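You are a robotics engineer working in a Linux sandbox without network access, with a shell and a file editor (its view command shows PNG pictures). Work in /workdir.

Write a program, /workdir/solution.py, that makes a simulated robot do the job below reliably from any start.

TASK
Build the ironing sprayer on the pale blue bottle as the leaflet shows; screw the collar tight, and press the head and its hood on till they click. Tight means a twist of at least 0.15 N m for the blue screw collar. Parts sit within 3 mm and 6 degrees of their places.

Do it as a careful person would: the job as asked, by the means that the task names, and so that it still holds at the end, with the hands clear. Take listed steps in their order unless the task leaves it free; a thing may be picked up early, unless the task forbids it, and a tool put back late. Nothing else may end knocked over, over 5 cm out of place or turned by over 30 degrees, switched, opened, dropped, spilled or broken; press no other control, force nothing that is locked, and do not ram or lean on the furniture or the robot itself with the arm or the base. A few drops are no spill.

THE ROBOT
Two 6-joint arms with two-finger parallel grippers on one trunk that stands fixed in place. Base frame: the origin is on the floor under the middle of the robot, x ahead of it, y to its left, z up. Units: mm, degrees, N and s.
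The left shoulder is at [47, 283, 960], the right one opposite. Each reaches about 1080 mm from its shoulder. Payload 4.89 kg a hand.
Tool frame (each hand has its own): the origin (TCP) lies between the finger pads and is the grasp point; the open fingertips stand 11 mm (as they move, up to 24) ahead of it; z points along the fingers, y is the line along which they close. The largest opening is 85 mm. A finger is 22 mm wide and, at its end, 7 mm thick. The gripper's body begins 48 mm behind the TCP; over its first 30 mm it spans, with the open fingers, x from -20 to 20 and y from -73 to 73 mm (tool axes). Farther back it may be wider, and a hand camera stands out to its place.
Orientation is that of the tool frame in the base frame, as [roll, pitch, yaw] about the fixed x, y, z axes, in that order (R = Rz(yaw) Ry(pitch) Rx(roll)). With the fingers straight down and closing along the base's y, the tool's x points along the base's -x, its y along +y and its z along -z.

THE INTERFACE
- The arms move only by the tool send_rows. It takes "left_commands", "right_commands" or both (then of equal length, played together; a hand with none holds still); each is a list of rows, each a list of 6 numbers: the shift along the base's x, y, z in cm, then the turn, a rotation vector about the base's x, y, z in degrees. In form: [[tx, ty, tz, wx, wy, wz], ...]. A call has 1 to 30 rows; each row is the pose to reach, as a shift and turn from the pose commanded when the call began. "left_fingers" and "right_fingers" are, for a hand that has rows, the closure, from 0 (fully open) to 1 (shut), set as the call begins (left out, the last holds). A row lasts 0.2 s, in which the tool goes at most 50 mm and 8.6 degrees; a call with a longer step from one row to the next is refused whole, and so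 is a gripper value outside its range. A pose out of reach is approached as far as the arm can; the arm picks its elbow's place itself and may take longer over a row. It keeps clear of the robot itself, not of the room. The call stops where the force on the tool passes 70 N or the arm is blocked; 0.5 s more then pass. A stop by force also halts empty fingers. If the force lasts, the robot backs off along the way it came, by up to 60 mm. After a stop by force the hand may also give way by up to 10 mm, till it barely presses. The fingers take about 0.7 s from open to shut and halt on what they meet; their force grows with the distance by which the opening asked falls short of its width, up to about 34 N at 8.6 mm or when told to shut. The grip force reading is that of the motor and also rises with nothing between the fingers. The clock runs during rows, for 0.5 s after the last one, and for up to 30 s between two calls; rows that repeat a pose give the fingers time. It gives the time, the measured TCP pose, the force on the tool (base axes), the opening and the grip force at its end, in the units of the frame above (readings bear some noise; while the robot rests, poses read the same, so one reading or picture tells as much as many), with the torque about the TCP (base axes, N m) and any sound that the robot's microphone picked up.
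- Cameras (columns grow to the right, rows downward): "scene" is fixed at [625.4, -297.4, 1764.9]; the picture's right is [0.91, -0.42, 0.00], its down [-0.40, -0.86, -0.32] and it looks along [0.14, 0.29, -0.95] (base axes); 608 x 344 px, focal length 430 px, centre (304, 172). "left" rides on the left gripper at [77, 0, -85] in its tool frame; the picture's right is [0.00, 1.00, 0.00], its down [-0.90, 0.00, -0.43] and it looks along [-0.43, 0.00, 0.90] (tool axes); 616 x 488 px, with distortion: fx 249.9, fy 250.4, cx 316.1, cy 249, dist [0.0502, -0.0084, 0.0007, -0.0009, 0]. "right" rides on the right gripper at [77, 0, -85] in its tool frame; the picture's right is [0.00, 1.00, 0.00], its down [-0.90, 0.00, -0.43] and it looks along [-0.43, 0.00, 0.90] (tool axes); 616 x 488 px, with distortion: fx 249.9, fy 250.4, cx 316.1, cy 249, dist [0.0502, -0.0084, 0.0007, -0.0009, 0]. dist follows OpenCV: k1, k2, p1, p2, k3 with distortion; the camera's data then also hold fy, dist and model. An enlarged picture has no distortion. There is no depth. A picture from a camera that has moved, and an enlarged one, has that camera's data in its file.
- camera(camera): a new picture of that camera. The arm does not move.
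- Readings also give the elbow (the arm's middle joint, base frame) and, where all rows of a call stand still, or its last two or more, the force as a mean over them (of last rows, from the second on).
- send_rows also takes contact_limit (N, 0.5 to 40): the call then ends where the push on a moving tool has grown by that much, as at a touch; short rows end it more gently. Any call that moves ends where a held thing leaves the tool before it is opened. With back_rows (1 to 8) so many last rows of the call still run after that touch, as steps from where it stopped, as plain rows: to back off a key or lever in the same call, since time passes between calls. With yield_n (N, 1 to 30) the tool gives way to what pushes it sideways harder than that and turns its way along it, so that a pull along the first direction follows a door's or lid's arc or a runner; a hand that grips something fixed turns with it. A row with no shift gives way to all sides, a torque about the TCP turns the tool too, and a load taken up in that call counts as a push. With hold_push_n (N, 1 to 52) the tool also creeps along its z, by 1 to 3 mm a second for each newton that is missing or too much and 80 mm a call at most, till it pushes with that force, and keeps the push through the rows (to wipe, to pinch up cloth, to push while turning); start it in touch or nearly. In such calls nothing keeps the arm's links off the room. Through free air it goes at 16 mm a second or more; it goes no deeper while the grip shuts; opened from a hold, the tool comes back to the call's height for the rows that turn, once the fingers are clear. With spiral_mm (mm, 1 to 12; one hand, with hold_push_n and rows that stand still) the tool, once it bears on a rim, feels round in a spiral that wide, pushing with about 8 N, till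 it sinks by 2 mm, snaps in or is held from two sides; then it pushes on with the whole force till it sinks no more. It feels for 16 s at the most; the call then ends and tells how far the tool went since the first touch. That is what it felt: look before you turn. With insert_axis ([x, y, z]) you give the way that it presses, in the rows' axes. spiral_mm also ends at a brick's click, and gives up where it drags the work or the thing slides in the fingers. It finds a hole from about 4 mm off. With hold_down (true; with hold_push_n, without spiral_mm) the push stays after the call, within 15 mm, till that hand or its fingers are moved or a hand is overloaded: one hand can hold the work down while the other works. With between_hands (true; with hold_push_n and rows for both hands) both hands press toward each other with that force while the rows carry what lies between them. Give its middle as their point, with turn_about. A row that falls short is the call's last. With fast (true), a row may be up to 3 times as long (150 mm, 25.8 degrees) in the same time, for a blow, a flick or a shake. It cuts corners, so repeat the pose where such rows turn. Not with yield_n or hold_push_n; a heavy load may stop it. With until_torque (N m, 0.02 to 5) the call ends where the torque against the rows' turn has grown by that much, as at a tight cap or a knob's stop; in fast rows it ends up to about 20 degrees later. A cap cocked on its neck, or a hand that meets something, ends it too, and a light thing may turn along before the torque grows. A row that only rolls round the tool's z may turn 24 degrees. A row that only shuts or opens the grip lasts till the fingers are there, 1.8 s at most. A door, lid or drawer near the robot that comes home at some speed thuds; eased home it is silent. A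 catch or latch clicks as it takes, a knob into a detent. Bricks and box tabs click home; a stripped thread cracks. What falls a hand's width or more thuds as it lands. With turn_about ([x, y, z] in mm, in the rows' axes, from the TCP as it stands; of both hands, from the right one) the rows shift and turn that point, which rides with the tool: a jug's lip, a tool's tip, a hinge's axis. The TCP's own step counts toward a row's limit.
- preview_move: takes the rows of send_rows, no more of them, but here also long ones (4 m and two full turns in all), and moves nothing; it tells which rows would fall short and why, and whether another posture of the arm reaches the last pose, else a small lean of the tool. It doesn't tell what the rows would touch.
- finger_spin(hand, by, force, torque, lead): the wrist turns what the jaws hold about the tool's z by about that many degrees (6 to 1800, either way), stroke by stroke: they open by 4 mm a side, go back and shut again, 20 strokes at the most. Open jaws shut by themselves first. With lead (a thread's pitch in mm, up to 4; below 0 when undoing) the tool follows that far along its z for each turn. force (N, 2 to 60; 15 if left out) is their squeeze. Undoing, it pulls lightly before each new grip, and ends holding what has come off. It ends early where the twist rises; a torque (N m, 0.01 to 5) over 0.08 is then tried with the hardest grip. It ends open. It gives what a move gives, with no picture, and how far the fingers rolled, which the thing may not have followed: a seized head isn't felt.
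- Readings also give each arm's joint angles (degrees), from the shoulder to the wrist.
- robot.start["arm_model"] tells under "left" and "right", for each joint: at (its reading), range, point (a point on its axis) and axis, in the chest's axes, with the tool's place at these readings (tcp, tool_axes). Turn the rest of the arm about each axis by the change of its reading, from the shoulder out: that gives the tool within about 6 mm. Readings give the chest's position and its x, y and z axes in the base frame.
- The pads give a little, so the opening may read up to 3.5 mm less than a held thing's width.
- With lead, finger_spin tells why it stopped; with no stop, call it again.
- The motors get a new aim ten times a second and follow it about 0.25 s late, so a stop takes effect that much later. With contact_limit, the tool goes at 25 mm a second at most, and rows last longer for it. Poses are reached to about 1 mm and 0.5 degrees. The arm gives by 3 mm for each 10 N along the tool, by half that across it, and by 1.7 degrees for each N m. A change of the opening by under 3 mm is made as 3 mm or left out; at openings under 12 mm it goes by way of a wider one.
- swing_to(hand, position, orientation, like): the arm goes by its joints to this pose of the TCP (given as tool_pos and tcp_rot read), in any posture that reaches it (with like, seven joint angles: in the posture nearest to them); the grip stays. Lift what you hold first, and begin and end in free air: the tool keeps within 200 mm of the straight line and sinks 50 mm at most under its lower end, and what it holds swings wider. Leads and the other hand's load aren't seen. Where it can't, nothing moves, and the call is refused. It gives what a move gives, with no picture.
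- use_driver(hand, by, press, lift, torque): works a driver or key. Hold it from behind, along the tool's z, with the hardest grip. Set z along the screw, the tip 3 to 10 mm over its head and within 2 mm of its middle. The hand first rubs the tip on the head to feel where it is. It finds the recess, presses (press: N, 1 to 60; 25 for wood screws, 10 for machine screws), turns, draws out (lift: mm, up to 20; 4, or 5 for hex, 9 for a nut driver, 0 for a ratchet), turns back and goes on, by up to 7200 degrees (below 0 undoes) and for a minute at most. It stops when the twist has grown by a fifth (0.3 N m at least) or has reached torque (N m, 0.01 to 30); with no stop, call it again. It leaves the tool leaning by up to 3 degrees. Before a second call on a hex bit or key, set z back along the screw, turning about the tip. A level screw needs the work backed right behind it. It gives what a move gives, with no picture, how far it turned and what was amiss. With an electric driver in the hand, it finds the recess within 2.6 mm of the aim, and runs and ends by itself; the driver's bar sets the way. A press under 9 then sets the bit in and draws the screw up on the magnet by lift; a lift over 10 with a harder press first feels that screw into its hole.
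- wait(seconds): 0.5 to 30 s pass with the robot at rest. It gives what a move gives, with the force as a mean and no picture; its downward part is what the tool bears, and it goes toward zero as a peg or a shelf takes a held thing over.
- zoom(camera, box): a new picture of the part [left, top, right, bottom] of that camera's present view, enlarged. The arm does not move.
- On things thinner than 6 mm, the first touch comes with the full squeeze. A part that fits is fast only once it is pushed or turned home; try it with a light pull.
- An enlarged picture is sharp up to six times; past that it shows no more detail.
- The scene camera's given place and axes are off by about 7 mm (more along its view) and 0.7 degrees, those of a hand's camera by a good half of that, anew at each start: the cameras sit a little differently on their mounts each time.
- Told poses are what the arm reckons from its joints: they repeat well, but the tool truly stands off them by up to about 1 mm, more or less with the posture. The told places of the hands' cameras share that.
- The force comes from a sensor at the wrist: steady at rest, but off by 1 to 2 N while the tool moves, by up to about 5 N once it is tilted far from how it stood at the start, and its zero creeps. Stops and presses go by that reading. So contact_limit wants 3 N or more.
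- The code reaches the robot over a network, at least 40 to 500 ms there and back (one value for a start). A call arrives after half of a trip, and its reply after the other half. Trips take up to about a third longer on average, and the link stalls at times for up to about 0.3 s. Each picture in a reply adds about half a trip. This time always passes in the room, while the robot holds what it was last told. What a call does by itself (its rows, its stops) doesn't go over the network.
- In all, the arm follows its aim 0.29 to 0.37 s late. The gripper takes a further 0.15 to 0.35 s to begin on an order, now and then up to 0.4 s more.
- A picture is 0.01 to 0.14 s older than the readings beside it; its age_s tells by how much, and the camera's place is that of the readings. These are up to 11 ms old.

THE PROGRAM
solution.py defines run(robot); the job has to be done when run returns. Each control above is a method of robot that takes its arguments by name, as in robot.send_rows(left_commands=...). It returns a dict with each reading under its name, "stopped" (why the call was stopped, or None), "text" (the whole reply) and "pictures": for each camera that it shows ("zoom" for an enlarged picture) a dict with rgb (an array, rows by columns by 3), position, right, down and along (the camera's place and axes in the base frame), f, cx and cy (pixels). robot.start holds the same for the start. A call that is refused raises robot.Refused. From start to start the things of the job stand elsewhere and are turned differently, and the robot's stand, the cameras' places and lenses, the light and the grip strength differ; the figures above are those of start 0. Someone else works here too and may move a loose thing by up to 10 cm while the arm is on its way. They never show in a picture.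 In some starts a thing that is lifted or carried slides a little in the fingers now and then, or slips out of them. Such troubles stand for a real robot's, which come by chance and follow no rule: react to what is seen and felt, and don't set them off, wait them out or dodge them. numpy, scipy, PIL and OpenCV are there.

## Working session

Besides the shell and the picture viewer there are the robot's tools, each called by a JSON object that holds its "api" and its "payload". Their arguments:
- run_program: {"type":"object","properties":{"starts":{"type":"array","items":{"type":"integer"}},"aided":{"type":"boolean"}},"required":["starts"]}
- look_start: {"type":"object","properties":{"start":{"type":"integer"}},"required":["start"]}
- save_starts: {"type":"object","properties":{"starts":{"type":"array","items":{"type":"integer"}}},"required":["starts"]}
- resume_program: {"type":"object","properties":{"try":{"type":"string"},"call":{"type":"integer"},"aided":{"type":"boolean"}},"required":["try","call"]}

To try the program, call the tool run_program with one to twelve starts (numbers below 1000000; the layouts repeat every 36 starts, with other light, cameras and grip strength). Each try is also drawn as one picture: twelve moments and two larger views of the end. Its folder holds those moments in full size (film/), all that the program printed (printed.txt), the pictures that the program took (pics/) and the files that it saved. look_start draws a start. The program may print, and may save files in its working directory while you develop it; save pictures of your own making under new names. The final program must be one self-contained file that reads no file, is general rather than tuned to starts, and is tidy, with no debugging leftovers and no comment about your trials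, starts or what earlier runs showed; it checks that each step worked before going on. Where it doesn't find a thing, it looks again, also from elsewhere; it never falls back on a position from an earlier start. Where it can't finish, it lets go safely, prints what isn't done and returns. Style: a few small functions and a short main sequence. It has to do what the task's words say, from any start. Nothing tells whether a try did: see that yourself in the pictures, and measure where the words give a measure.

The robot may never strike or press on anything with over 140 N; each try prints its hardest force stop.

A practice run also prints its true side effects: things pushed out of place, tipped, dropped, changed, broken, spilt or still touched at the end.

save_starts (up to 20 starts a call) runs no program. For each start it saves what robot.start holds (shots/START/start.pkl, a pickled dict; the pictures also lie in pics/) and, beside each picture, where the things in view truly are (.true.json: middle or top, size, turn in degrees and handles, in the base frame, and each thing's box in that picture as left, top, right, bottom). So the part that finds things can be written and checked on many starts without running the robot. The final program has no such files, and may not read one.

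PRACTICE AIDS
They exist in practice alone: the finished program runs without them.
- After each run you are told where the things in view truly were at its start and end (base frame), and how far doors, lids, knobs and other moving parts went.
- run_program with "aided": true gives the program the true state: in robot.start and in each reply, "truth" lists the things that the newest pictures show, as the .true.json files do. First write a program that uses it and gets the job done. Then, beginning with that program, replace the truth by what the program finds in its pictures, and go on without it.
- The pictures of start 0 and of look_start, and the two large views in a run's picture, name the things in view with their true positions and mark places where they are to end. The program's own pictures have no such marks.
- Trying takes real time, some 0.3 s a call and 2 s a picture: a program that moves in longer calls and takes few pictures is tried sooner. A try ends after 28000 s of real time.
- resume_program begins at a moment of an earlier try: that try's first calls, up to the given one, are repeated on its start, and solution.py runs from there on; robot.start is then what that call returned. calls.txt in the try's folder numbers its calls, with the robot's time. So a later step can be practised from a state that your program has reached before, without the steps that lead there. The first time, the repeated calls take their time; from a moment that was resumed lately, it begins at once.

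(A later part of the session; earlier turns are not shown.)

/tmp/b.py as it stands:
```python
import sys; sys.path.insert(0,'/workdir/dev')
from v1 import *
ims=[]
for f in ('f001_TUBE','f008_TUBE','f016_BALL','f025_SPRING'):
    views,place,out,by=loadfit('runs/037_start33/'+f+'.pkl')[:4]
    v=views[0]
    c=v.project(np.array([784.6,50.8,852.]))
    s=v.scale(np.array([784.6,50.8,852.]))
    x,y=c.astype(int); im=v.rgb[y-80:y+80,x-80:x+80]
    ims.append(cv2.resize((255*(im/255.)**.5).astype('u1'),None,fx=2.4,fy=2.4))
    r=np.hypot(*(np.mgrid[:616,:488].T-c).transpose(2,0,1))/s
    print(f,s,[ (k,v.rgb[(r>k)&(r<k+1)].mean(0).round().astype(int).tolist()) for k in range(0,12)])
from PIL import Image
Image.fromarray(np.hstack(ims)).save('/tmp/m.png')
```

```bash
cd /workdir; sed -n 1,480p dev/b.py
```

```text
# ---------------------------------------------------------------- the arms

STRETCH = 812


class Hand:
    """One arm with its gripper and camera. It may hold a part: load is its grip on it, and ready tells
    whether the part can be mounted with that grip."""

    def __init__(self, robot, side):
        self.robot, self.side = robot, side
        self.sign = 1 if side == "left" else -1
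        self.base = np.array(robot.start["chest position"]) + [60, 420 * self.sign, 0]
        self.parking = pose([460, 350 * self.sign, 1110], attitude(-40 * self.sign, -15))
        self.mount, self.bias = CAMERA, np.zeros(3)
        self.other, self.elbow_room = None, np.inf
        self.part, self.load, self.ready, self.clicked = None, None, False, False
        self.read(robot.start)
        self.aim = self.tool

    def read(self, reply):
        rotation = Rotation.from_euler("xyz", reply[self.side + "_tcp_rot"], degrees=True).as_matrix()
        self.tool = pose(reply[self.side + "_tool_pos"] + self.bias, rotation)
        self.width, self.squeeze = reply[self.side + "_grip_width"], reply[self.side + "_grasp_force"]
        self.text = reply["text"]

    def posture(self, tool):
        """The arm's heading, the way from its shoulder to its wrist, and the last joint's angle for a tool pose."""
        wrist = apply(tool, [0, 0, -242]) - self.base
        bearing = heading(wrist) + self.sign * np.degrees(np.arcsin(min(1, 134 / norm(wrist[:2]))))
        across = spin(bearing)[:, 1]
        link = np.cross(tool[:3, 2], across)
        link /= norm(link)
        wrist = wrist - 100 * link
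        last = np.degrees(np.arctan2(np.cross(tool[:3, 0], -link) @ tool[:3, 2], -link @ tool[:3, 0]))
        return bearing, wrist - across * (wrist @ across), last

    def reaches(self, tool, spare=9):
        """Whether the arm gets there with its forearm clear of the board and of the furniture beside it."""
        _, wrist, last = self.posture(tool)
        _, y, z = self.base + wrist
        return norm(wrist) < STRETCH - spare and abs(last) < 169 and self.sign * y < self.elbow_room and z > MAT_HEIGHT + 85

    def within_reach(self, tool):
        """The pose, drawn toward the shoulder if it lies too far out."""
        wrist = self.posture(tool)[1]
        return shifted(tool, -wrist * [1, 1, 0] * max(0, norm(wrist) - STRETCH) * norm(wrist) / norm(wrist[:2]) ** 2)

    def yaw(self, tool):
        """The tool's yaw, counted on from the arm's heading so that it follows the last joint."""
        bearing = self.posture(tool)[0]
        return bearing + wrap(heading(tool[:3, 1]) - 90 - bearing)

    def between(self, start, end, step):
        """Poses from start to end; the turn about the vertical goes the way the last joint allows."""
        yaws = self.yaw(start), self.yaw(end)
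        leans = [spin(-yaw) @ tool[:3, :3] for yaw, tool in zip(yaws, (start, end))]
        swing, shift = turn_vector(leans[1] @ leans[0].T), end[:3, 3] - start[:3, 3]
        count = int(max(norm(shift) / step, np.hypot(yaws[1] - yaws[0], norm(swing)) / 7.5)) + 1
        poses = [self.within_reach(pose(start[:3, 3] + shift * k, spin(yaws[0] + (yaws[1] - yaws[0]) * k) @ turn(swing * k) @ leans[0]))
                 for k in np.arange(1, count + 1) / count]
        longest = max(norm(a[:3, 3] - b[:3, 3]) for a, b in zip([start] + poses, poses))
        return poses if longest < 48 or step < 3 else self.between(start, end, step * 0.7)

    def play(self, poses, **options):
        """Run through the poses. Returns whether a limit among the options ended the move."""
        for first in range(0, len(poses), 22):
            batch = poses[first:first + 22]
            rows = [[*(p[:3, 3] - self.aim[:3, 3]) / 10, *turn_vector(p[:3, :3] @ self.aim[:3, :3].T)] for p in batch]
            reply = self.robot.send_rows(**{self.side + "_commands": np.round(rows, 4).tolist()}, **options)
            self.read(reply)
            self.other.read(reply)
            stop = reply["stopped"]
            self.aim = self.tool if stop or "out of reach" in self.text else batch[-1]
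            self.clicked |= "snap" in self.text
            if "thud" in self.text or stop and "asked" not in stop:
                raise Trouble(stop or "something fell")
            if stop:
                return True
        return False

    def move(self, *goals, step=36.0, **options):
        poses = [self.aim]
        for goal in goals:
            poses += self.between(poses[-1], self.within_reach(goal), step)
        return self.play(poses[1:] + poses[-1:], **options)

    def travel(self, goal, height=1000):
        """Go to a pose by way of the free air above the board."""
        self.aim = self.tool
        self.move(*[raised(each, max(0, height - each[2, 3])) for each in (self.aim, goal)], goal)

    def park(self):
        if norm(self.tool - self.parking) > 10:
            self.travel(self.parking, 1030)

    def settle(self, goal):
        """Go to a pose close by and correct what the joints leave over."""
        self.move(goal, step=15)
        for _ in range(2):
            error = np.r_[goal[:3, 3] - self.tool[:3, 3], turn_vector(goal[:3, :3] @ self.tool[:3, :3].T)]
            if norm(error[:3]) < 0.4 and norm(error[3:]) < 0.5:
                break
            self.play([nudged(self.aim, 0.8 * error)] * 2)

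    def glide(self, goal, **options):
        """Move slowly from a settled pose, keeping its correction."""
        return self.move(shifted(self.aim, goal[:3, 3] - self.tool[:3, 3]), step=3, **options)

    def open_to(self, width):
        self.play([self.aim] * 2, **{self.side + "_fingers": float(np.clip(1 - width / 85.5, 0, 1))})

    def release(self, lift, wider=11):
        """Open the fingers a little and go up."""
        self.part, self.load, self.ready = None, None, False
        self.open_to(self.width + wider)
        self.move(raised(self.aim, lift), step=15)

    def look(self, point, size):
        """A picture that shows at least `size` mm around the point."""
        seen = apply(inv(self.tool @ self.mount), point)
        u, v = np.array([316, 249]) + 250 * seen[:2] / seen[2]
        half = np.clip(250 * size / seen[2], 41, 244) * np.array([616 / 488, 1])
        u, v = np.clip([u, v], half, [616, 488] - half)
        box = np.round([u - half[0], v - half[1], u + half[0], v + half[1]]).tolist()
        picture = self.robot.zoom(camera=self.side, box=box)["pictures"]["zoom"]
        axes = np.array([picture["right"], picture["down"], picture["along"]]).T
        tool = pose(self.tool[:3, 3], Rotation.from_matrix(axes @ CAMERA[:3, :3].T).as_matrix())
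        screens = [(finger_shape(hand.width), hand.tool) for hand in (self, self.other)]
        return View(picture, tool, tool @ self.mount, screens)

    def look_with_both(self, point, size):
        return [self.look(point, size), self.other.look(point, size)]

    def vantage(self, point, yaw, lean, distance, above=0.0):
        """The tool pose from which the camera sees the point `above` degrees off its axis, away from the fingers."""
        rotation = attitude(yaw, lean)
        ray = apply(self.mount, distance * turn([above, 0, 0])[:, 2])
        return pose(np.asarray(point) - rotation @ ray, rotation)

    def toward(self, frame):
        return heading(frame[:3, 3] - self.base)

    def watch(self, rim, work_heading):
        """Stand off to the side of the other hand, which points along work_heading, and face the bottle's top."""
        self.open_to(85.5)
        self.travel(self.vantage(apply(rim, [0, 0, 25]), work_heading - 95 * self.sign, -42, 285), 1030)


def calibrate(hand, rim):
    """Find how the hand's camera sits on its mount from several views of the bottle's rim. Returns the rim's pose."""
    views, values = [], np.zeros(9)
    for yaw, lean, distance, above in ((-45, -38, 190, 5), (0, -45, 170, 10), (45, -35, 280, 5), (130, 38, 260, 10),
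                                       (155, 35, 170, -10), (155, 42, 280, -10)):
        hand.move(hand.vantage(rim[:3, 3], hand.toward(rim) + hand.sign * yaw, lean, distance, above))
        views.append(hand.look(rim[:3, 3], 32))

    def residuals(values):
        for view in views:
            view.camera = view.tool @ CAMERA @ nudged(pose(), values[:6])
        errors = [misfit(shifted(rim, values[6:]), view, match) for view, match in found]
        return np.r_[np.concatenate(errors), values[:3] / 4, values[3:6] / 0.4]

    for doubt, reach, fewest in ((5, 15, 3), (2, 4, 4), (1, 0, 5)):
        fits = [fit(NECK, [view], shifted(rim, values[6:]), [doubt] * 3 + [0] * 3, reach) for view in views]
        found = [(view, matches(NECK, seen, view, 0.2)) for view, (seen, score) in zip(views, fits) if score > 0.65]
        if len(found) < fewest:
            raise Trouble("the bottle's neck is not seen clearly")
        values = least_squares(residuals, values, loss="soft_l1", f_scale=0.7).x
        residuals(values)
    hand.mount = CAMERA @ nudged(pose(), values[:6])
    return shifted(rim, values[6:])


@lru_cache(maxsize=None)
def gripper_points(width):
    """Points all over the gripper, its camera and its wrist (tool frame), as it opens by 9 mm from this width."""
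    tip, half = fingertip(width), width / 2
    boxes = [(-11, 11, half, half + 12, tip - 38, tip), (-8, 8, half + 12, half + 18.5, tip - 38, tip - 5),
             (-19, 19, half, half + 34.5, tip - 50, tip - 34), (-20, 20, 0, half / 2 + 50, -50, tip - 50),
             (-20, 20, 0, half / 4 + 63, -95, -50), (-38, 38, 0, 38, -200, -95), (-50, 50, 0, 50, -290, -200),
             (38, 98, 0, 15, -125, -81), (-60, -28, 0, 24, -125, -78)]
    points = []
    for box in boxes:
        spacing = 4 if box[4] > -40 else 9
        axes = [np.linspace(low, high, int((high - low) / spacing) + 2) for low, high in zip(box[::2], box[1::2])]
        points.append(np.stack(np.meshgrid(*axes), axis=-1).reshape(-1, 3))
    points = np.vstack(points)
    return np.vstack([points, points * [1, -1, 1]])


# ---------------------------------------------------------------- the parts and their board

MAT_HEIGHT = 762.0
RIM_HEIGHT = 125.0
ROD_TOP = 36.5
NOSE_HEADING = 89.0

# Hues as log(red / green) and log(blue / green), taken against the mat's own.
HUES = {"mat": (0, 0), "grey": (0.19, 0.04), "wood": (0.42, -0.22), "wood's edge": (0.2, -0.12), "pale": (-0.07, 0.17),
        "blue": (-0.2, 0.42), "green": (-0.42, -0.3), "red": (0.95, -0.06), "yellow": (0.34, -0.8)}


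class Column:
    """Something fixed on the board: a square of this half side, grown by a radius, up to its top."""

    def __init__(self, x, y, half, radius, top):
        self.shape, self.place, self.half, self.radius, self.top = self, pose([x, y, 0]), half, radius, top
        grid = np.mgrid[-45:46, -45:46, top:top + 1].reshape(3, -1).T
        self.cloud = grid[self.holds(grid)]

    def holds(self, points):
        return (norm(np.maximum(abs(points[..., :2]) - self.half, 0), axis=-1) <= self.radius) & (points[..., 2] <= self.top)


# The bottle in its pocket, and the holders of the parts.
FIXTURES = [Column(*each) for each in (
    (0, 0, 42, 0, 28), (0, 0, 17, 12, 85), (0, 0, 0, 29, 102), (0, 0, 0, 16, 125), (-120, 110, 0, 11, 14),
    (-120, 175, 0, 15, 23), (-120, 240, 0, 8.5, 40), (-15, 120, 0, 4, 15), (-15, 185, 0, 4, 11), (-15, 250, 0, 12.5, 7),
    (-120, -110, 0, 6, 13), (-120, -269, 0, 8, 24), (-10, -137.5, 9, 0, 76), (-10, -205, 9, 0, 14))]
POST = block(-23.5, -5.5, 9, -63, 12.5)

Grip = namedtuple("Grip", "tool width askew", defaults=[False])


def pad_grip(point, width, yaw, lean, pad=(-11, 0)):
    """The grip that lays a spot of the pads (across the finger, back from its tip) on a point."""
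    rotation = attitude(yaw, lean)
    return Grip(pose(np.asarray(point) - rotation @ [pad[0], 0, fingertip(width) - pad[1]], rotation), width)


def corner_grips(width, contact, *setbacks):
    """Grips on a round part with the pads' corners, which touch it from a given height up."""
    return [pad_grip([-back, 0, contact - back * np.tan(np.radians(lean))], width, 180, lean) for back in setbacks for lean in (35, 45, 22)]


class Part:
    """look: its hue and range of shades. stand: its holder on the board, if it has one.
    seat: its place on the rim, or on the head for the head's own parts.
    rests: the ways in which it can lie on the mat, and grips: those that it is mounted with; the best come first."""

    def __init__(self, name, shape, look, stand, seat, squeeze, rests, grips):
        self.name, self.shape, (self.hue, self.shade) = name, shape, look
        self.stand, self.seat = stand and pose(stand, spin(90)), pose(seat)
        self.squeeze, self.grips = squeeze, grips
        grid = np.mgrid[-25:45:0.6, -18.3:18.4:0.6, -48.3:82:0.9].reshape(3, -1).T
        inside = grid[shape.holds(grid)]
        self.cloud = inside[np.random.default_rng(0).permutation(len(inside))[:3000]]
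        self.low, self.high = inside.min(axis=0), inside.max(axis=0)
        self.middle, self.size = (self.low + self.high) / 2, norm(self.high - self.low) / 2
        self.rests = [raised(rest, 0.3 - apply(rest, inside)[:, 2].min()) for rest in rests]
        self.round = isinstance(shape, (Lathe, Ball))

    def spins_freely(self, place):
        return self.round and abs(place[2, 2]) > 0.9

    def alike(self, place):
        """The poses that cannot be told from this one."""
        if self.spins_freely(place):
            return [place @ pose(rotation=spin(yaw)) for yaw in range(0, 360, 6)]
        if self.shape is SPRING:
            return [place, place @ pose(2 * self.middle * [0, 0, 1]) @ tipped(0, 180)]
        return [place @ tipped(0, roll) for roll in range(0, 360, 90)] if self.shape is NOZZLE else [place]


DARK, ANY, LIGHT = (-3, -0.25), (-3, 3), (0.1, 3)
UP, ON_EDGE, OVER, SIDES = tipped(0), tipped(78), tipped(180), [tipped(0, 90), tipped(0, -90)]
seal = Part("seal", SEAL, ("grey", DARK), (-120, 110, 8), (0, 0, -6), 3.5, [UP, tipped(66), ON_EDGE, OVER], corner_grips(27.8, 3, 0.8))
barrel = Part("barrel", BARREL, ("grey", LIGHT), (-120, 175, 0), (0, 0, -46), 5, [UP, tipped(84), OVER], corner_grips(27.8, 41, 4, 9))
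tube = Part("dip tube", TUBE, ("grey", LIGHT), (-120, 240, 0), (0, 0, -113.5), 5, [tipped(87)], corner_grips(13.1, 69, 3.5, 11))
ball = Part("ball", BALL, ("grey", ANY), (-15, 120, 15.7), (0, 0, -36.8), 3.5, [UP],
            corner_grips(8.6, 0.6, 0.8) + corner_grips(8.6, 2, 0.8))
spring = Part("spring", SPRING, ("grey", ANY), (-15, 185, 0), (0, 0, -33.5), 3.5, [UP, tipped(90)], corner_grips(12.6, 15.1, 3, 8, 12))
piston = Part("piston", PISTON, ("green", ANY), (-15, 250, 0), (0, 0, -9.5), 5, [UP, tipped(95)],
              corner_grips(7.2, 33.8, 4, 11) + [pad_grip([2, 0, 41], 7.2, 180, 53, (11, 0))])
bush = Part("bush", BUSH, ("yellow", ANY), (-120, -110, 8), (0, 0, 1), 5, [UP, ON_EDGE, OVER],
            corner_grips(27.8, 0.5, 1.2) + corner_grips(27.8, 2.4, 0.8))
collar = Part("collar", COLLAR, ("blue", ANY), None, (0, 0, -9.5), 5, [UP, tipped(90), OVER], corner_grips(35.8, 7, 2, 7))
head = Part("head", HEAD, ("grey", LIGHT), (-120, -269, 14), (0, 0, 25.5), 8, [UP, tipped(-34), *SIDES, tipped(-90), OVER],
            [pad_grip([0, 0, 18.3], 18, 180, 45, (0, 9))])
trigger = Part("trigger", TRIGGER, ("blue", ANY), (-10, -123.5, 63.5), (21.2, 0, 17.8), 6, [tipped(-82), OVER, *SIDES, tipped(99)],
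               [pad_grip([-5.5, 0, 12.5], 16, 180, lean, (-12.3, 20)) for lean in (28, 36, 45)] + [pad_grip([11.6, 0, -11], 16, 0, 45)])
nozzle = Part("nozzle", NOZZLE, ("red", ANY), (-10, -214.4, 22), (26.3, 0, 17.8), 6, [UP, tipped(90), tipped(-90)],
              [pad_grip([13.5, 0, -4], 16, 180, lean) for lean in (45, 52)])
hood = Part("hood", HOOD, ("blue", ANY), None, (-4, 0, 9.2), 8, [UP, *SIDES, tipped(90), tipped(-90), OVER],
            [pad_grip([-1, 0, 16], 25, 180, 45, (0, 9))])
PARTS = [seal, barrel, tube, ball, spring, piston, bush, collar, head, trigger, nozzle, hood]
HIDDEN = [tube, ball, spring]


class Ground:
    """A height map of what stands on the board, to tell how much room a gripper or a part has."""

    def __init__(self, board, points):
        self.board = board
        heights = np.full((800, 1400), -50, "f4")
        np.maximum.at(heights, self.cells(points), points[:, 2])
        discs = {gap: cv2.getStructuringElement(cv2.MORPH_ELLIPSE, (2 * gap + 3,) * 2) for gap in (1, 2, 3, 5, 8)}
        self.levels = {gap: np.maximum(cv2.dilate(heights, disc) + gap, 0.8 if gap > 2 else -0.2) for gap, disc in discs.items()}

    @staticmethod
    def cells(points):
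        return tuple(np.clip(np.rint(points[:, :2]).astype(int) + [500, 700], 0, [799, 1399]).T)

    def room(self, frame, points):
        points = apply(inv(self.board) @ frame, points)
        cells = self.cells(points)
        return max([gap for gap, heights in self.levels.items() if (points[:, 2] > heights[cells]).all()], default=0)


class Bench:
    """The two arms, the board (origin under the bottle's axis) and what is known of the parts: where each was last seen,
    which may have fallen over, how far those on the nose stand forward, and the steps done."""

    def __init__(self, robot):
        self.left, self.right = self.hands = Hand(robot, "left"), Hand(robot, "right")
        self.left.other, self.right.other = self.right, self.left
        self.board, self.places, self.upset, self.slack, self.done = None, {}, set(), {}, []

    @property
    def rim(self):
        return raised(self.board, RIM_HEIGHT)

    @property
    def mounted(self):
        return [part for part in PARTS if any(step.part is part for step in self.done)]

    def seat(self, part):
        """Where a part belongs; for the collar, where it lies before it is screwed down."""
        if part is head:
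            return head_pose(self, working_heading(self, self.right))
        return self.rim if part is collar else (self.rim if part.round else self.places[head]) @ part.seat

    def hands_near(self, part):
        """Both hands, the one on the part's side first."""
        return self.hands[::1 if (inv(self.board) @ self.places.get(part, self.board))[1, 3] > -20 else -1]

    def on_stand(self, part):
        return part.stand is not None and norm((self.places[part] - self.board @ part.stand)[:3, 3]) < 5

    def surroundings(self, part):
        """Everything on the board, each with its pose, but for a part, its holder and whatever it was mistaken for."""
        middle = apply(self.places[part], part.middle)
        columns = [each for each in FIXTURES if not (self.on_stand(part) and norm((part.stand - each.place)[:2, 3]) < 20)]
        others = [(other, place) for other, place in self.places.items() if norm(apply(place, other.middle) - middle) > 9]
        return [(each, self.board @ each.place) for each in columns] + others

    def ground(self, part):
        return Ground(self.board, np.vstack([apply(inv(self.board) @ place, thing.cloud) for thing, place in self.surroundings(part)]))

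    def screens(self, part):
        """What may hide some of a loose part."""
        return [(thing.shape, place) for thing, place in self.surroundings(part) if norm((place - self.places[part])[:2, 3]) < 120]

    def stack(self):
        """The neck with what shows of the round parts on it."""
        shown = [part for part in self.mounted if part in (seal, barrel, piston, bush, collar)]
        return Group(NECK, *[(part.shape, part.seat) for part in shown])


# ---------------------------------------------------------------- finding things

def mat_pixels(view):
    red, green, blue = cv2.GaussianBlur(view.image, (0, 0), 1.5).transpose(2, 0, 1)
    mask = (2 * green - red - blue > 0.16) & (green - red > 0.03) & (green - blue > 0.03)
    _, labels, stats, _ = cv2.connectedComponentsWithStats(cv2.morphologyEx(mask.astype("u1"), cv2.MORPH_OPEN, np.ones((5, 5))))
    return np.isin(labels, 1 + np.flatnonzero(stats[1:, 4] > 0.1 * stats[1:, 4].max(initial=0)))


def find_board(bench):
    """Find the green mat, then the bottle on it, and set both cameras and arms by the bottle's rim."""
    for x, y in ((800, 60), (720, 0), (880, 120)):
        points = []
        for hand in bench.hands:
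            spot = [x, y + 220 * hand.sign, MAT_HEIGHT]
            hand.move(hand.vantage(spot, 0, -5, 520, 15))
            view = hand.look(spot, 1000)
            points += view.point(np.argwhere(mat_pixels(view))[::7, ::-1], MAT_HEIGHT)[:, :2].tolist()
        middle, sides, angle = cv2.minAreaRect(np.float32(points or [[0, 0]]))
        if abs(np.sort(sides) - [335, 895]).max() > 35:
            continue
        rim = pose([*middle, MAT_HEIGHT], spin((angle + 45) % 90 - 45)) @ pose([45, 0, RIM_HEIGHT])
        bench.left.elbow_room = rim[1, 3] + 490
        try:
            bench.right.park()
            rim = calibrate(bench.left, rim)
            bench.left.park()
            bench.right.bias += (rim - calibrate(bench.right, rim))[:3, 3]
            bench.right.park()
        except Trouble:
            continue
        bench.board = raised(rim, -RIM_HEIGHT)
        return [survey(bench, hand) for hand in bench.hands]
    raise Trouble("the board with the bottle is not seen")


def patches(view, board, blanks):
    """Patches on the mat that are not of its colour: (hue, shade, pixels). The points in blanks are left out."""
    colour = view.image - np.median(view.image[mat_pixels(view)], axis=0)
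    nearest = norm((colour[..., ::2] - colour[..., 1:2])[:, :, None] - np.array([*HUES.values()]), axis=-1).argmin(axis=-1)

    def level(height):
        return apply(inv(board), view.point(np.mgrid[:616, :488].T, board[2, 3] + height))[..., :2]

    on_mat = (abs(level(0) + [45, 0]) < [160, 444]).all(axis=-1)
    for height, radius in ((40, 28), (65, 28), (90, 28), (125, 22), (165, 30)):
        on_mat &= norm(level(height), axis=-1) > radius
    for point in blanks:
        cv2.circle(on_mat.view("u1"), view.project(point).astype(int).tolist(), 2, 0, -1)
    for index, hue in enumerate(HUES):
        mask = cv2.morphologyEx(((nearest == index) & on_mat).astype("u1"), cv2.MORPH_OPEN, np.ones((3, 3)))
        count, labels, stats, _ = cv2.connectedComponentsWithStats(mask)
        for label in range(1, count):
            if 20 < stats[label, 4] < 9000 and any(part.hue == hue for part in PARTS):
                yield hue, colour[labels == label].mean(), np.argwhere(labels == label)[:, ::-1]


def silhouette(view, part, place):
    """The pixels that a part covers."""
    pixels = np.rint(view.project(apply(place, part.cloud))).astype(int)
    corner = pixels.min(axis=0) - 4
    mask = np.zeros(pixels.max(axis=0) - corner + 5, "u1")
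    mask[tuple((pixels - corner).T)] = 1
    return np.argwhere(cv2.morphologyEx(mask, cv2.MORPH_CLOSE, np.ones((4, 4)))) + corner


def overlap(pixels, others):
    shared = len(np.intersect1d(pixels @ [1, 4096], others @ [1, 4096], assume_unique=True))
    return shared / (len(pixels) + len(others) - shared)


def laid_over(view, pixels, part, place):
    """Shift a part over the mat until it covers a patch: (overlap, pose)."""
    height = apply(place, part.middle)[2]
    middle = view.point(pixels.mean(axis=0), height)
    place = shifted(place, middle - apply(place, part.middle))
    covered = silhouette(view, part, place)
    slip = np.rint(pixels.mean(axis=0) - covered.mean(axis=0)).astype(int)
    return overlap(covered + slip, pixels), shifted(place, middle - view.point(covered.mean(axis=0), height))


def explanations(bench, view, pixels, part):
    """How well the part, on its holder or loose on the mat, would account for a patch: (merit, pose)."""
    if part.stand is not None:
        yield 1.6 * overlap(silhouette(view, part, bench.board @ part.stand), pixels), bench.board @ part.stand
    for rest in part.rests if part in bench.upset else [rest for rest in part.rests if tilt(rest) < 1]:
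        yaws = [0] if part.spins_freely(rest) else range(0, 360, 8)
        laid = [laid_over(view, pixels, part, bench.board @ pose(rotation=spin(yaw)) @ rest) for yaw in yaws]
        peaks = maximum_filter1d([merit for merit, _ in laid], 5, mode="wrap")
        yield from (each for each, peak in zip(laid, peaks) if each[0] == peak)


def sightings(bench, view, blanks):
    """For each loose part, the poses in which it accounts for a patch about as well as any part does; the best first."""
    seen = {part: [] for part in PARTS if part not in bench.mounted}
    for hue, shade, pixels in patches(view, bench.board, blanks):
        options = [(merit, place, part) for part in seen if part.hue == hue and part.shade[0] < shade < part.shade[1]
                   for merit, place in explanations(bench, view, pixels, part)]
        least = max([0.55] + [merit - 0.15 for merit, _, _ in options])
        for merit, place, part in options:
            if merit > least:
                seen[part].append((merit, place))
    return {part: sorted(ranked, key=lambda each: -each[0]) for part, ranked in seen.items() if ranked}


def survey(bench, hand, shift=(0, 0), blanks=()):
    """Look over the hand's half of the board and note where the loose parts are. Returns their sightings."""
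    spot = apply(bench.board, [-70, 185 * hand.sign, 0])
    hand.other.park()
    hand.travel(shifted(hand.vantage(spot, 0, -10, 400, 15), [shift[0], shift[1] * hand.sign, 0]), 1030)
    seen = sightings(bench, hand.look(spot, 215), blanks)
    bench.places.update({part: ranked[0][1] for part, ranked in seen.items() if ranked[0][0] > 0.75})
    return seen


def fit_loose(part, shape, views, place, screens):
    """Fit a part that rests on the mat or on its holder."""
    lying, free = tilt(place) > 1, part.spins_freely(place)
    give = [3, 3, 0.5 * (lying or len(views) > 1), 1.5 * lying, 1.5 * lying, 0 if free else 5]
    middle = pose(apply(place, part.middle))
```

```bash
cd /workdir; sed -n 480,830p dev/b.py
```

```text
    middle = pose(apply(place, part.middle))
    starts = [middle @ pose(rotation=spin(yaw)) @ inv(middle) @ place for yaw in ([0] if free else [0, 4, -4, 8, -8])]
    return best_fit((fit(shape, views, start, give, 6, screens) for start in starts), 0.8)


def fit_leaning(bench, part, views, places):
    """Fit a part that leans on something, from poses tipped away from these."""
    def refit(place):
        return fit(part.shape, views, place, [3, 3, 2, 6, 6, 6], 6, bench.screens(part))

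    def tipped_off(place, vector):
        place = pose(apply(place, part.middle), turn(vector) @ place[:3, :3]) @ pose(-part.middle)
        return raised(place, bench.board[2, 3] - apply(place, part.cloud)[:, 2].min())

    starts = [tipped_off(place, angle * axis) for angle in (-25, 25, -12, 12) for place in places
              for axis in place[:3, :2 if part.round else 3].T if abs(axis[2]) < 0.5]
    return best_fit((refit(refit(start)[0]) for start in starts), 0.8)


def inspect(bench, hand, part, places):
    """Decide between poses of a part by close looks from two open sides. Notes the best and tells if it is good enough."""
    bench.places[part], middle, views = places[0], apply(places[0], part.middle), []
    screens = bench.screens(part)

    def is_hidden(tool):
        ray = np.linspace(middle, (tool @ hand.mount)[:3, 3], 60)[2:]
        return any(shape.holds(apply(inv(place), ray)).any() for shape, place in screens)

    tools = [hand.vantage(middle, hand.toward(places[0]) + swing, -12, 260) for swing in (-50, 50, 0, -90, 90)]
    for tool in sorted(tools, key=is_hidden)[:2]:
        hand.travel(tool)
        views.append(hand.look(middle, part.size + 10))
    fits = [fit_loose(part, part.shape, views, place, screens) for place in places]
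    place, score = max(fits, key=lambda each: sum(view.evidence(part.shape, each[0], screens) for view in views))
    if score < 0.6 and part is not ball and (leaning := fit_leaning(bench, part, views, places[:3]))[1] > 0.65:
        place, score = leaning
    bench.places[part] = place
    return score > 0.45


def find(bench, part):
    """Look for a part and note its pose. If need be, look from other places too, and at last without the other parts,
    as it may lie against one of its own colour."""
    hands = bench.hands_near(part)
    others = [point for other, place in bench.places.items() if other is not part for point in apply(place, other.cloud)]
    for shift, blanks in (((0, 0), []), ((0, 0), []), ((110, -120), []), ((-40, 70), []), ((0, 0), others)):
        for hand in hands:
            ranked = survey(bench, hand, shift, blanks).get(part, [])
            places = [place for merit, place in ranked[:12] if merit > ranked[0][0] - 0.12]
            plain = len(places) == 1 and ranked[0][0] > 0.8 and part not in bench.upset
            if plain or places and inspect(bench, hand, part, places):
                return
        bench.upset.add(part)
    find_on_bottle(bench, part)


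def face_top(bench):
    """Bring both cameras to bear on the bottle's top, from above and from the side. Returns the upper hand."""
    hand = bench.left if bench.left.load else bench.right
    yaw = hand.toward(bench.rim) - 40 * hand.sign
    middle = apply(bench.places[head], [10, 0, 18]) if head in bench.mounted else apply(bench.rim, [0, 0, 30])
    hand.other.park()
    hand.travel(hand.vantage(middle, yaw, -20, 235, 16), 1030)
    hand.other.watch(bench.rim, yaw - 15 * hand.sign)
    return hand


def find_on_bottle(bench, part):
    """A part that slipped out over the bottle may have stayed there, or even have fallen into its place."""
    if part in HIDDEN:
        raise InPlace if seen_in_barrel(bench, bench.right, part) else Trouble(f"the {part.name} was not found")
    hand, screens = face_top(bench), [(bench.stack(), bench.rim)]
    if head in bench.mounted:
        measure_head(bench, hand)
        screens.append((head_group(bench, riders(bench)), bench.places[head]))
    seat, way = bench.seat(part), np.eye(3)[0 if part in (trigger, nozzle) else 2]
    views = hand.look_with_both(apply(seat, part.middle + 10 * way), 48)
    starts = [seat @ pose(out * way) @ tipped(*lean) for lean in sorted(product((0, 12, -12), repeat=2), key=norm) for out in range(0, 40, 7)]
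    fits = (fit(part.shape, views, start, [2, 2, 2, 3, 3, 0 if part.round else 3], 6, screens) for start in starts)
    place, score = best_fit((each for each in fits if (inv(seat) @ each[0])[:3, 3] @ way > -1.8), 0.7)
    if score < 0.42:
        raise Trouble(f"the {part.name} was not found")
    bench.places[part], bench.slack[part] = place, (inv(seat) @ place)[0, 3]
    if part in (trigger, nozzle) or is_seated(part, place, seat):
        raise InPlace


# ---------------------------------------------------------------- picking up

Option = namedtuple("Option", "merit room hand grip place")


def grip_options(ground, places, choices):
    """Of the choices (hand, grip), the earlier preferred, and of a part's poses: those within reach and with room."""
    for (rank, (hand, grip)), place in product(enumerate(choices), places):
        tool = place @ grip.tool
        if abs(tool[2, 1]) < 0.2 and hand.reaches(tool) and hand.reaches(raised(tool, 45)):
            room = ground.room(tool, gripper_points(grip.width))
            if room and norm(apply(tool, [0, 0, -200]) - hand.other.parking[:3, 3]) > 300:
                awkward = abs(hand.yaw(tool) - hand.toward(place) - 170 * hand.sign * (tool[2, 0] > 0)) / 200
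                yield Option(room - 6 * (room < 3) - 6 * grip.askew - 4 * rank / len(choices) - awkward, room, hand, grip, place)


def by_merit(options):
    return sorted(options, key=lambda option: -option[0])


def is_held(hand, width):
    return hand.squeeze > 2.5 and abs(hand.width + 0.2 - width) < 3.5


def check_hold(hand, width):
    if not is_held(hand, width):
        raise Trouble("the part is not in the fingers as it should be")


def take(bench, part, hand, grip, place):
    """Close in on a part, grip it and lift it."""
    pegged = part is trigger and bench.on_stand(part)
    hand.other.park()
    hand.open_to(grip.width + 22)
    hand.travel(raised(place @ grip.tool, 42))
    view = hand.look(apply(place, part.middle), min(part.size + 6, 36))
    place, score = fit_loose(part, Group(TRIGGER, POST) if pegged else part.shape, [view], place, bench.screens(part))
    if score < 0.45:
        raise Trouble(f"the {part.name} is not where it was seen")
    goal = place @ grip.tool
    hand.open_to(grip.width + 9)
    hand.settle(raised(goal, 30))
    bench.upset.add(part)
    if hand.glide(goal, contact_limit=5):
        raise Trouble(f"the fingers met something beside the {part.name}")
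    hand.settle(goal)
    hand.open_to(grip.width / 5 if grip.askew else grip.width - part.squeeze)
    grip = grip._replace(width=hand.width) if grip.askew else grip
    check_hold(hand, grip.width)
    hand.part, hand.load = part, grip
    if pegged:
        hand.move(shifted(hand.aim, 16 * place[:3, 0]), step=3)
    hand.move(raised(hand.aim, 45), step=12)
    check_hold(hand, grip.width)


def free_spot(bench, ground, side):
    """An empty spot on the mat, as near as may be to a handy one on the given side."""
    grid = np.mgrid[-1:1.01:0.04, -1:1.01:0.04].reshape(2, -1).T
    disc = np.c_[grid, np.ones(len(grid))][norm(grid, axis=1) <= 1]
    spots = sorted(np.mgrid[-165:-40:15, -390:391:15].reshape(2, -1).T, key=lambda spot: norm(spot - [-150, side]))
    for radius in (60, 45, 30):
        for spot in spots[:200]:
            if ground.room(bench.board @ pose([*spot, 0]), disc * [radius, radius, 2]):
                return bench.board @ pose([*spot, 0])
    raise Trouble("there is no free spot on the mat")


def let_go(bench, hand, lift, wider=11):
    bench.places[hand.part] = held_pose(hand)
    hand.release(lift, wider)


def set_down(bench, hand, place):
    hand.travel(raised(place @ hand.load.tool, 15))
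    hand.glide(raised(place @ hand.load.tool, -0.5), contact_limit=3)
    let_go(bench, hand, 60, 24)


def put_aside(bench, hand):
    """Set what the hand holds, if anything, on a free spot."""
    if hand.load:
        place = pose(free_spot(bench, bench.ground(hand.part), 200 * hand.sign)[:3, 3], held_pose(hand)[:3, :3])
        points = np.vstack([hand.part.cloud, apply(hand.load.tool, gripper_points(hand.load.width))])
        set_down(bench, hand, raised(place, -(points @ place[2, :3]).min()))


@lru_cache(maxsize=None)
def pinches(part, rest):
    """Grips that can be lowered onto a part lying in the rest of this number; the firm and upright ones first."""
    cloud, grips = apply(part.rests[rest], part.cloud), []
    swept = np.vstack([cloud - [0, 0, lift] for lift in (0, 6, 12, 20, 30)])
    middle, size = cloud.mean(axis=0), np.ptp(cloud, axis=0)
    heights = {1.5, 4.3, max(4.3, size[2] / 2 - 4), max(4.3, size[2] - 9)}
    yaws = np.arange(0, 360, 180 if part.spins_freely(part.rests[rest]) else 22.5)
    for yaw, lean, shift, height in product(yaws, (0, 8, -8, 20, -20, 35, -35, 46, -46, 56), (0, 1, -1), heights):
        spot, askew = middle + shift * np.maximum(0.3 * size, 8) * spin(yaw)[:, 0], yaw % 90 > 0
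        tip = pose(spot, attitude(yaw, lean)) @ pose([np.clip(lean / 3.5, -11, 11), 0, 0])
        tip = raised(tip, height - apply(tip, [[11, 0, 0], [-11, 0, 0]])[:, 2].min())
        x, y, z = apply(inv(tip), swept).T
        inset = np.minimum(11 - abs(x), -z)
        held, passed = y[:len(cloud)][inset[:len(cloud)] > 1.5], y[inset > -0.7]
        if len(held) > (400 if askew else 5) and np.ptp(passed) < min(np.ptp(held) + 0.8 + 4 * askew, 72) and z[abs(x) < 22].min() > -44:
            width = round(np.ptp(passed) + 0.3)
            tool = inv(part.rests[rest]) @ tip @ pose([0, (passed.min() + passed.max()) / 2, -fingertip(width)])
            grips.append((min(len(held) / len(cloud), 0.5) - abs(lean) / 150, Grip(tool, width, askew)))
    return [grip for _, grip in by_merit(grips)]


def drop(grip, rest):
    """How far above a resting pose the part has to be let go for the gripper to clear the mat."""
    return max(0, 1.4 - apply(rest @ grip.tool, gripper_points(grip.width))[:, 2].min())


def tippings(bench, part, start, end):
    """The choices (hand, grip) that take a part from the rest of one number to that of another."""
    grips = [grip for grip in pinches(part, start) if start == end or not grip.askew and drop(grip, part.rests[end]) < 9]
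    return list(product(bench.hands_near(part), sorted(grips, key=lambda grip: drop(grip, part.rests[end]))))


def slide_ways(bench, part):
    """Ways to slide a part over the mat under a shut fingertip: (merit, hand, tool pose, shift)."""
    ground, place = bench.ground(part), bench.places[part]
    cloud = apply(place, part.cloud)
    tops = [max(cloud, key=lambda point: 12 * point[2] - norm((point - spot)[:2]) ** 2) for spot in [cloud.mean(axis=0), *cloud[:8]]]
    touches = by_merit(grip_options(ground, [pose()], [
        (hand, pad_grip(top, 0, yaw, lean, (-11 * np.sign(lean), 0)))
        for top, lean, yaw, hand in product(tops, (0, 20, -20, 35, -35, 46, -46, 56), range(0, 360, 20), bench.hands)]))
    for yaw, length in product(range(60, 301, 15), (75, 50, 30)):
        path = [pose(shift) for shift in np.linspace(0, length * spin(yaw)[:, 0], 7)[1:]]
        stays_on_mat = -175 < apply(inv(bench.board) @ path[-1], tops[0])[0] < 95
        if stays_on_mat and all(ground.room(raised(step @ place, 3), part.cloud) for step in path):
            for touch in touches[:60]:
                if all(any(grip_options(ground, [step], [(touch.hand, touch.grip)])) for step in path):
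                    yield touch.merit + length / 8 - abs(yaw - 180) / 20, touch.hand, touch.grip.tool, path[-1][:3, 3]
                    break


def slide_out(bench, part):
    """Draw a part that no grip gets at into the open."""
    ways = by_merit(slide_ways(bench, part))
    if not ways:
        raise Trouble(f"there is no room to grip the {part.name}")
    _, hand, tool, shift = ways[0]
    hand.other.park()
    hand.open_to(0)
    hand.travel(raised(tool, 30))
    hand.settle(raised(tool, 12))
    if hand.glide(raised(tool, -5), contact_limit=3):
        hand.move(shifted(hand.aim, shift), step=4, contact_limit=10)
    hand.move(raised(hand.aim, 45), step=12)


def reposition(bench, part, working):
    """Set a part down in the open, tipped and turned toward a pose in which one of the working grips can take it."""
    ground, start, moves = bench.ground(part), bench.places[part], []
    now = int(np.argmin([norm(rest[2, :3] - start[2, :3]) for rest in part.rests]))
    spot = free_spot(bench, ground, 0 if part is trigger else 200 * working[0][0].sign)
    for number, rest in enumerate(part.rests[:now + 1]):
        goals = [pose(rotation=spin(yaw)) @ rest for yaw in range(0, 360, 12)]
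        goals = [spot @ shifted(goal, apply(goal, part.middle) * [-1, -1, 0]) for goal in goals]
        for onward in (working, *(tippings(bench, part, number, better) for better in range(number))):
            handy = [any(option.room > 3 for option in grip_options(ground, [goal], onward)) for goal in goals]
            if any(handy):
                break
        progress = 13 if onward is working else (12 - number) * (number < now)
        margins = np.sum([np.roll(handy, k) for k in range(-2, 3)], axis=0)
        for lift in by_merit(grip_options(ground, part.alike(start)[::2], tippings(bench, part, now, number)))[:16]:
            fall = drop(lift.grip, rest)
            moves += [(progress + lift.merit - fall / 2 + margin + put.merit / 3, lift, put.place) for goal, margin in zip(goals, margins)
                      for put in grip_options(ground, [raised(goal, fall)], [(lift.hand, lift.grip)])]
    if not moves:
        return slide_out(bench, part)
    _, lift, goal = by_merit(moves)[0]
    take(bench, part, lift.hand, lift.grip, lift.place)
    set_down(bench, lift.hand, goal)


def pick(bench, part, working, prepare=lambda hand: None):
    """Find a part and take it in one of the working grips, given as (hand, grip). Returns the hand.
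    As soon as that is chosen, prepare is called with it."""
    for hand in bench.hands:
        if hand.part is part and hand.ready:
            prepare(hand)
            return hand
        put_aside(bench, hand)
    for _ in range(7):
        find(bench, part)
        for option in by_merit(grip_options(bench.ground(part), part.alike(bench.places[part]), working)):
            if option.room > 1 or bench.on_stand(part):
                prepare(option.hand)
                take(bench, part, option.hand, option.grip, option.place)
                option.hand.ready = True
                return option.hand
        reposition(bench, part, working)
    raise Trouble(f"the {part.name} cannot be gripped")


def held_pose(hand):
    return hand.tool @ inv(hand.load.tool)


def measure_held(hand, part, screens):
    """See with both cameras how the part sits in the fingers by now: it may have slid or swung between the pads."""
    check_hold(hand, hand.load.width)
    views = hand.look_with_both(apply(held_pose(hand), part.middle), part.size + 8)
    pads, give = pose([0, 0, fingertip(hand.width) - 5]), [2, 0.3, 2, 0, 0, 0] if part is ball else [2, 0.3, 2, 0.7, 2.5, 0.7]

    def swung(swing):
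        held = tipped(swing) @ inv(hand.load.tool @ pads)
        place, score = fit(Group((part.shape, held)), views, hand.tool @ pads, give, 7, screens, hand.tool[:3, :3])
        return inv(place @ held) @ hand.tool, score - abs(swing) / 150

    swings = sorted(np.arange(-7, 8) * 90 / part.size, key=abs)
    tool, score = best_fit((swung(swing) for swing in swings if abs(swing) < 18), 0.8)
    if score < 0.3:
        hand.ready = False
        raise Trouble(f"the {part.name} is not seen in the fingers")
    hand.load = Grip(tool, hand.load.width)


# ---------------------------------------------------------------- the round parts

def find_axis(bench, hand, part):
    """How far the bottle's top has moved in its pocket, by the camera of the hand that holds the part."""
    view = hand.look(apply(bench.rim, [0, 0, 15 * (piston in bench.mounted)]), 27)
    rim, score = fit(bench.stack(), [view], bench.rim, [2, 2, 0, 0, 0, 0], 5, [(part.shape, held_pose(hand))])
    if score < 0.3:
        raise Trouble("the bottle's top is not seen")
    return rim[:3, 3] - bench.rim[:3, 3]


def line_up(bench, hand, part, above, standoff):
    """Look at the bottle's top and at the held part from beside `above`, then hold the part there, on the axis."""
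    carry_to(bench, hand, above @ pose([-standoff, 0, 6]))
    offset = find_axis(bench, hand, part)
    measure_held(hand, part, [(bench.stack(), bench.rim)])
    start = shifted(above, offset) @ hand.load.tool
    hand.move(raised(start, 6))
    hand.settle(start)


def carry_to(bench, hand, place):
    """Carry the held part to a pose near the bottle, and bring the other hand's camera to bear."""
    goal = place @ hand.load.tool
    hand.travel(goal, goal[2, 3] + 12)
    hand.other.watch(bench.rim, heading(hand.tool[:3, 2]))


def lower_in(bench, part):
    """Bring a round part over the neck, lower it as far as the fingers can go, and let it sink home."""
    flat = 6 if barrel in bench.mounted else 3 * (seal in bench.mounted)
    clear = 4 + (ROD_TOP if piston in bench.mounted else flat)
    above = {hand: raised(bench.rim, clear) @ pose(rotation=spin(hand.toward(bench.rim) - 5 * hand.sign)) for hand in bench.hands}
    hand = pick(bench, part, [(hand, grip) for hand in bench.hands_near(part) for grip in part.grips
                              if hand.reaches(raised(above[hand], 6) @ grip.tool)])
    line_up(bench, hand, part, above[hand], 75 if part is ball else 38)
    fingers = apply(hand.load.tool, gripper_points(hand.load.width))[:, 2].min()
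    depth = -3 if part is collar else max(flat + 1 - fingers, part.seat[2, 3] - 1)
    hand.glide(raised(hand.tool, depth - clear), contact_limit=7 if part is tube else 3.5)
    if held_pose(hand)[2, 3] - bench.rim[2, 3] > depth + 2.5 + 3 * (part is collar):
        raise Trouble(f"the {part.name} does not go in")
    check_hold(hand, hand.load.width)
    let_go(bench, hand, 45)
```

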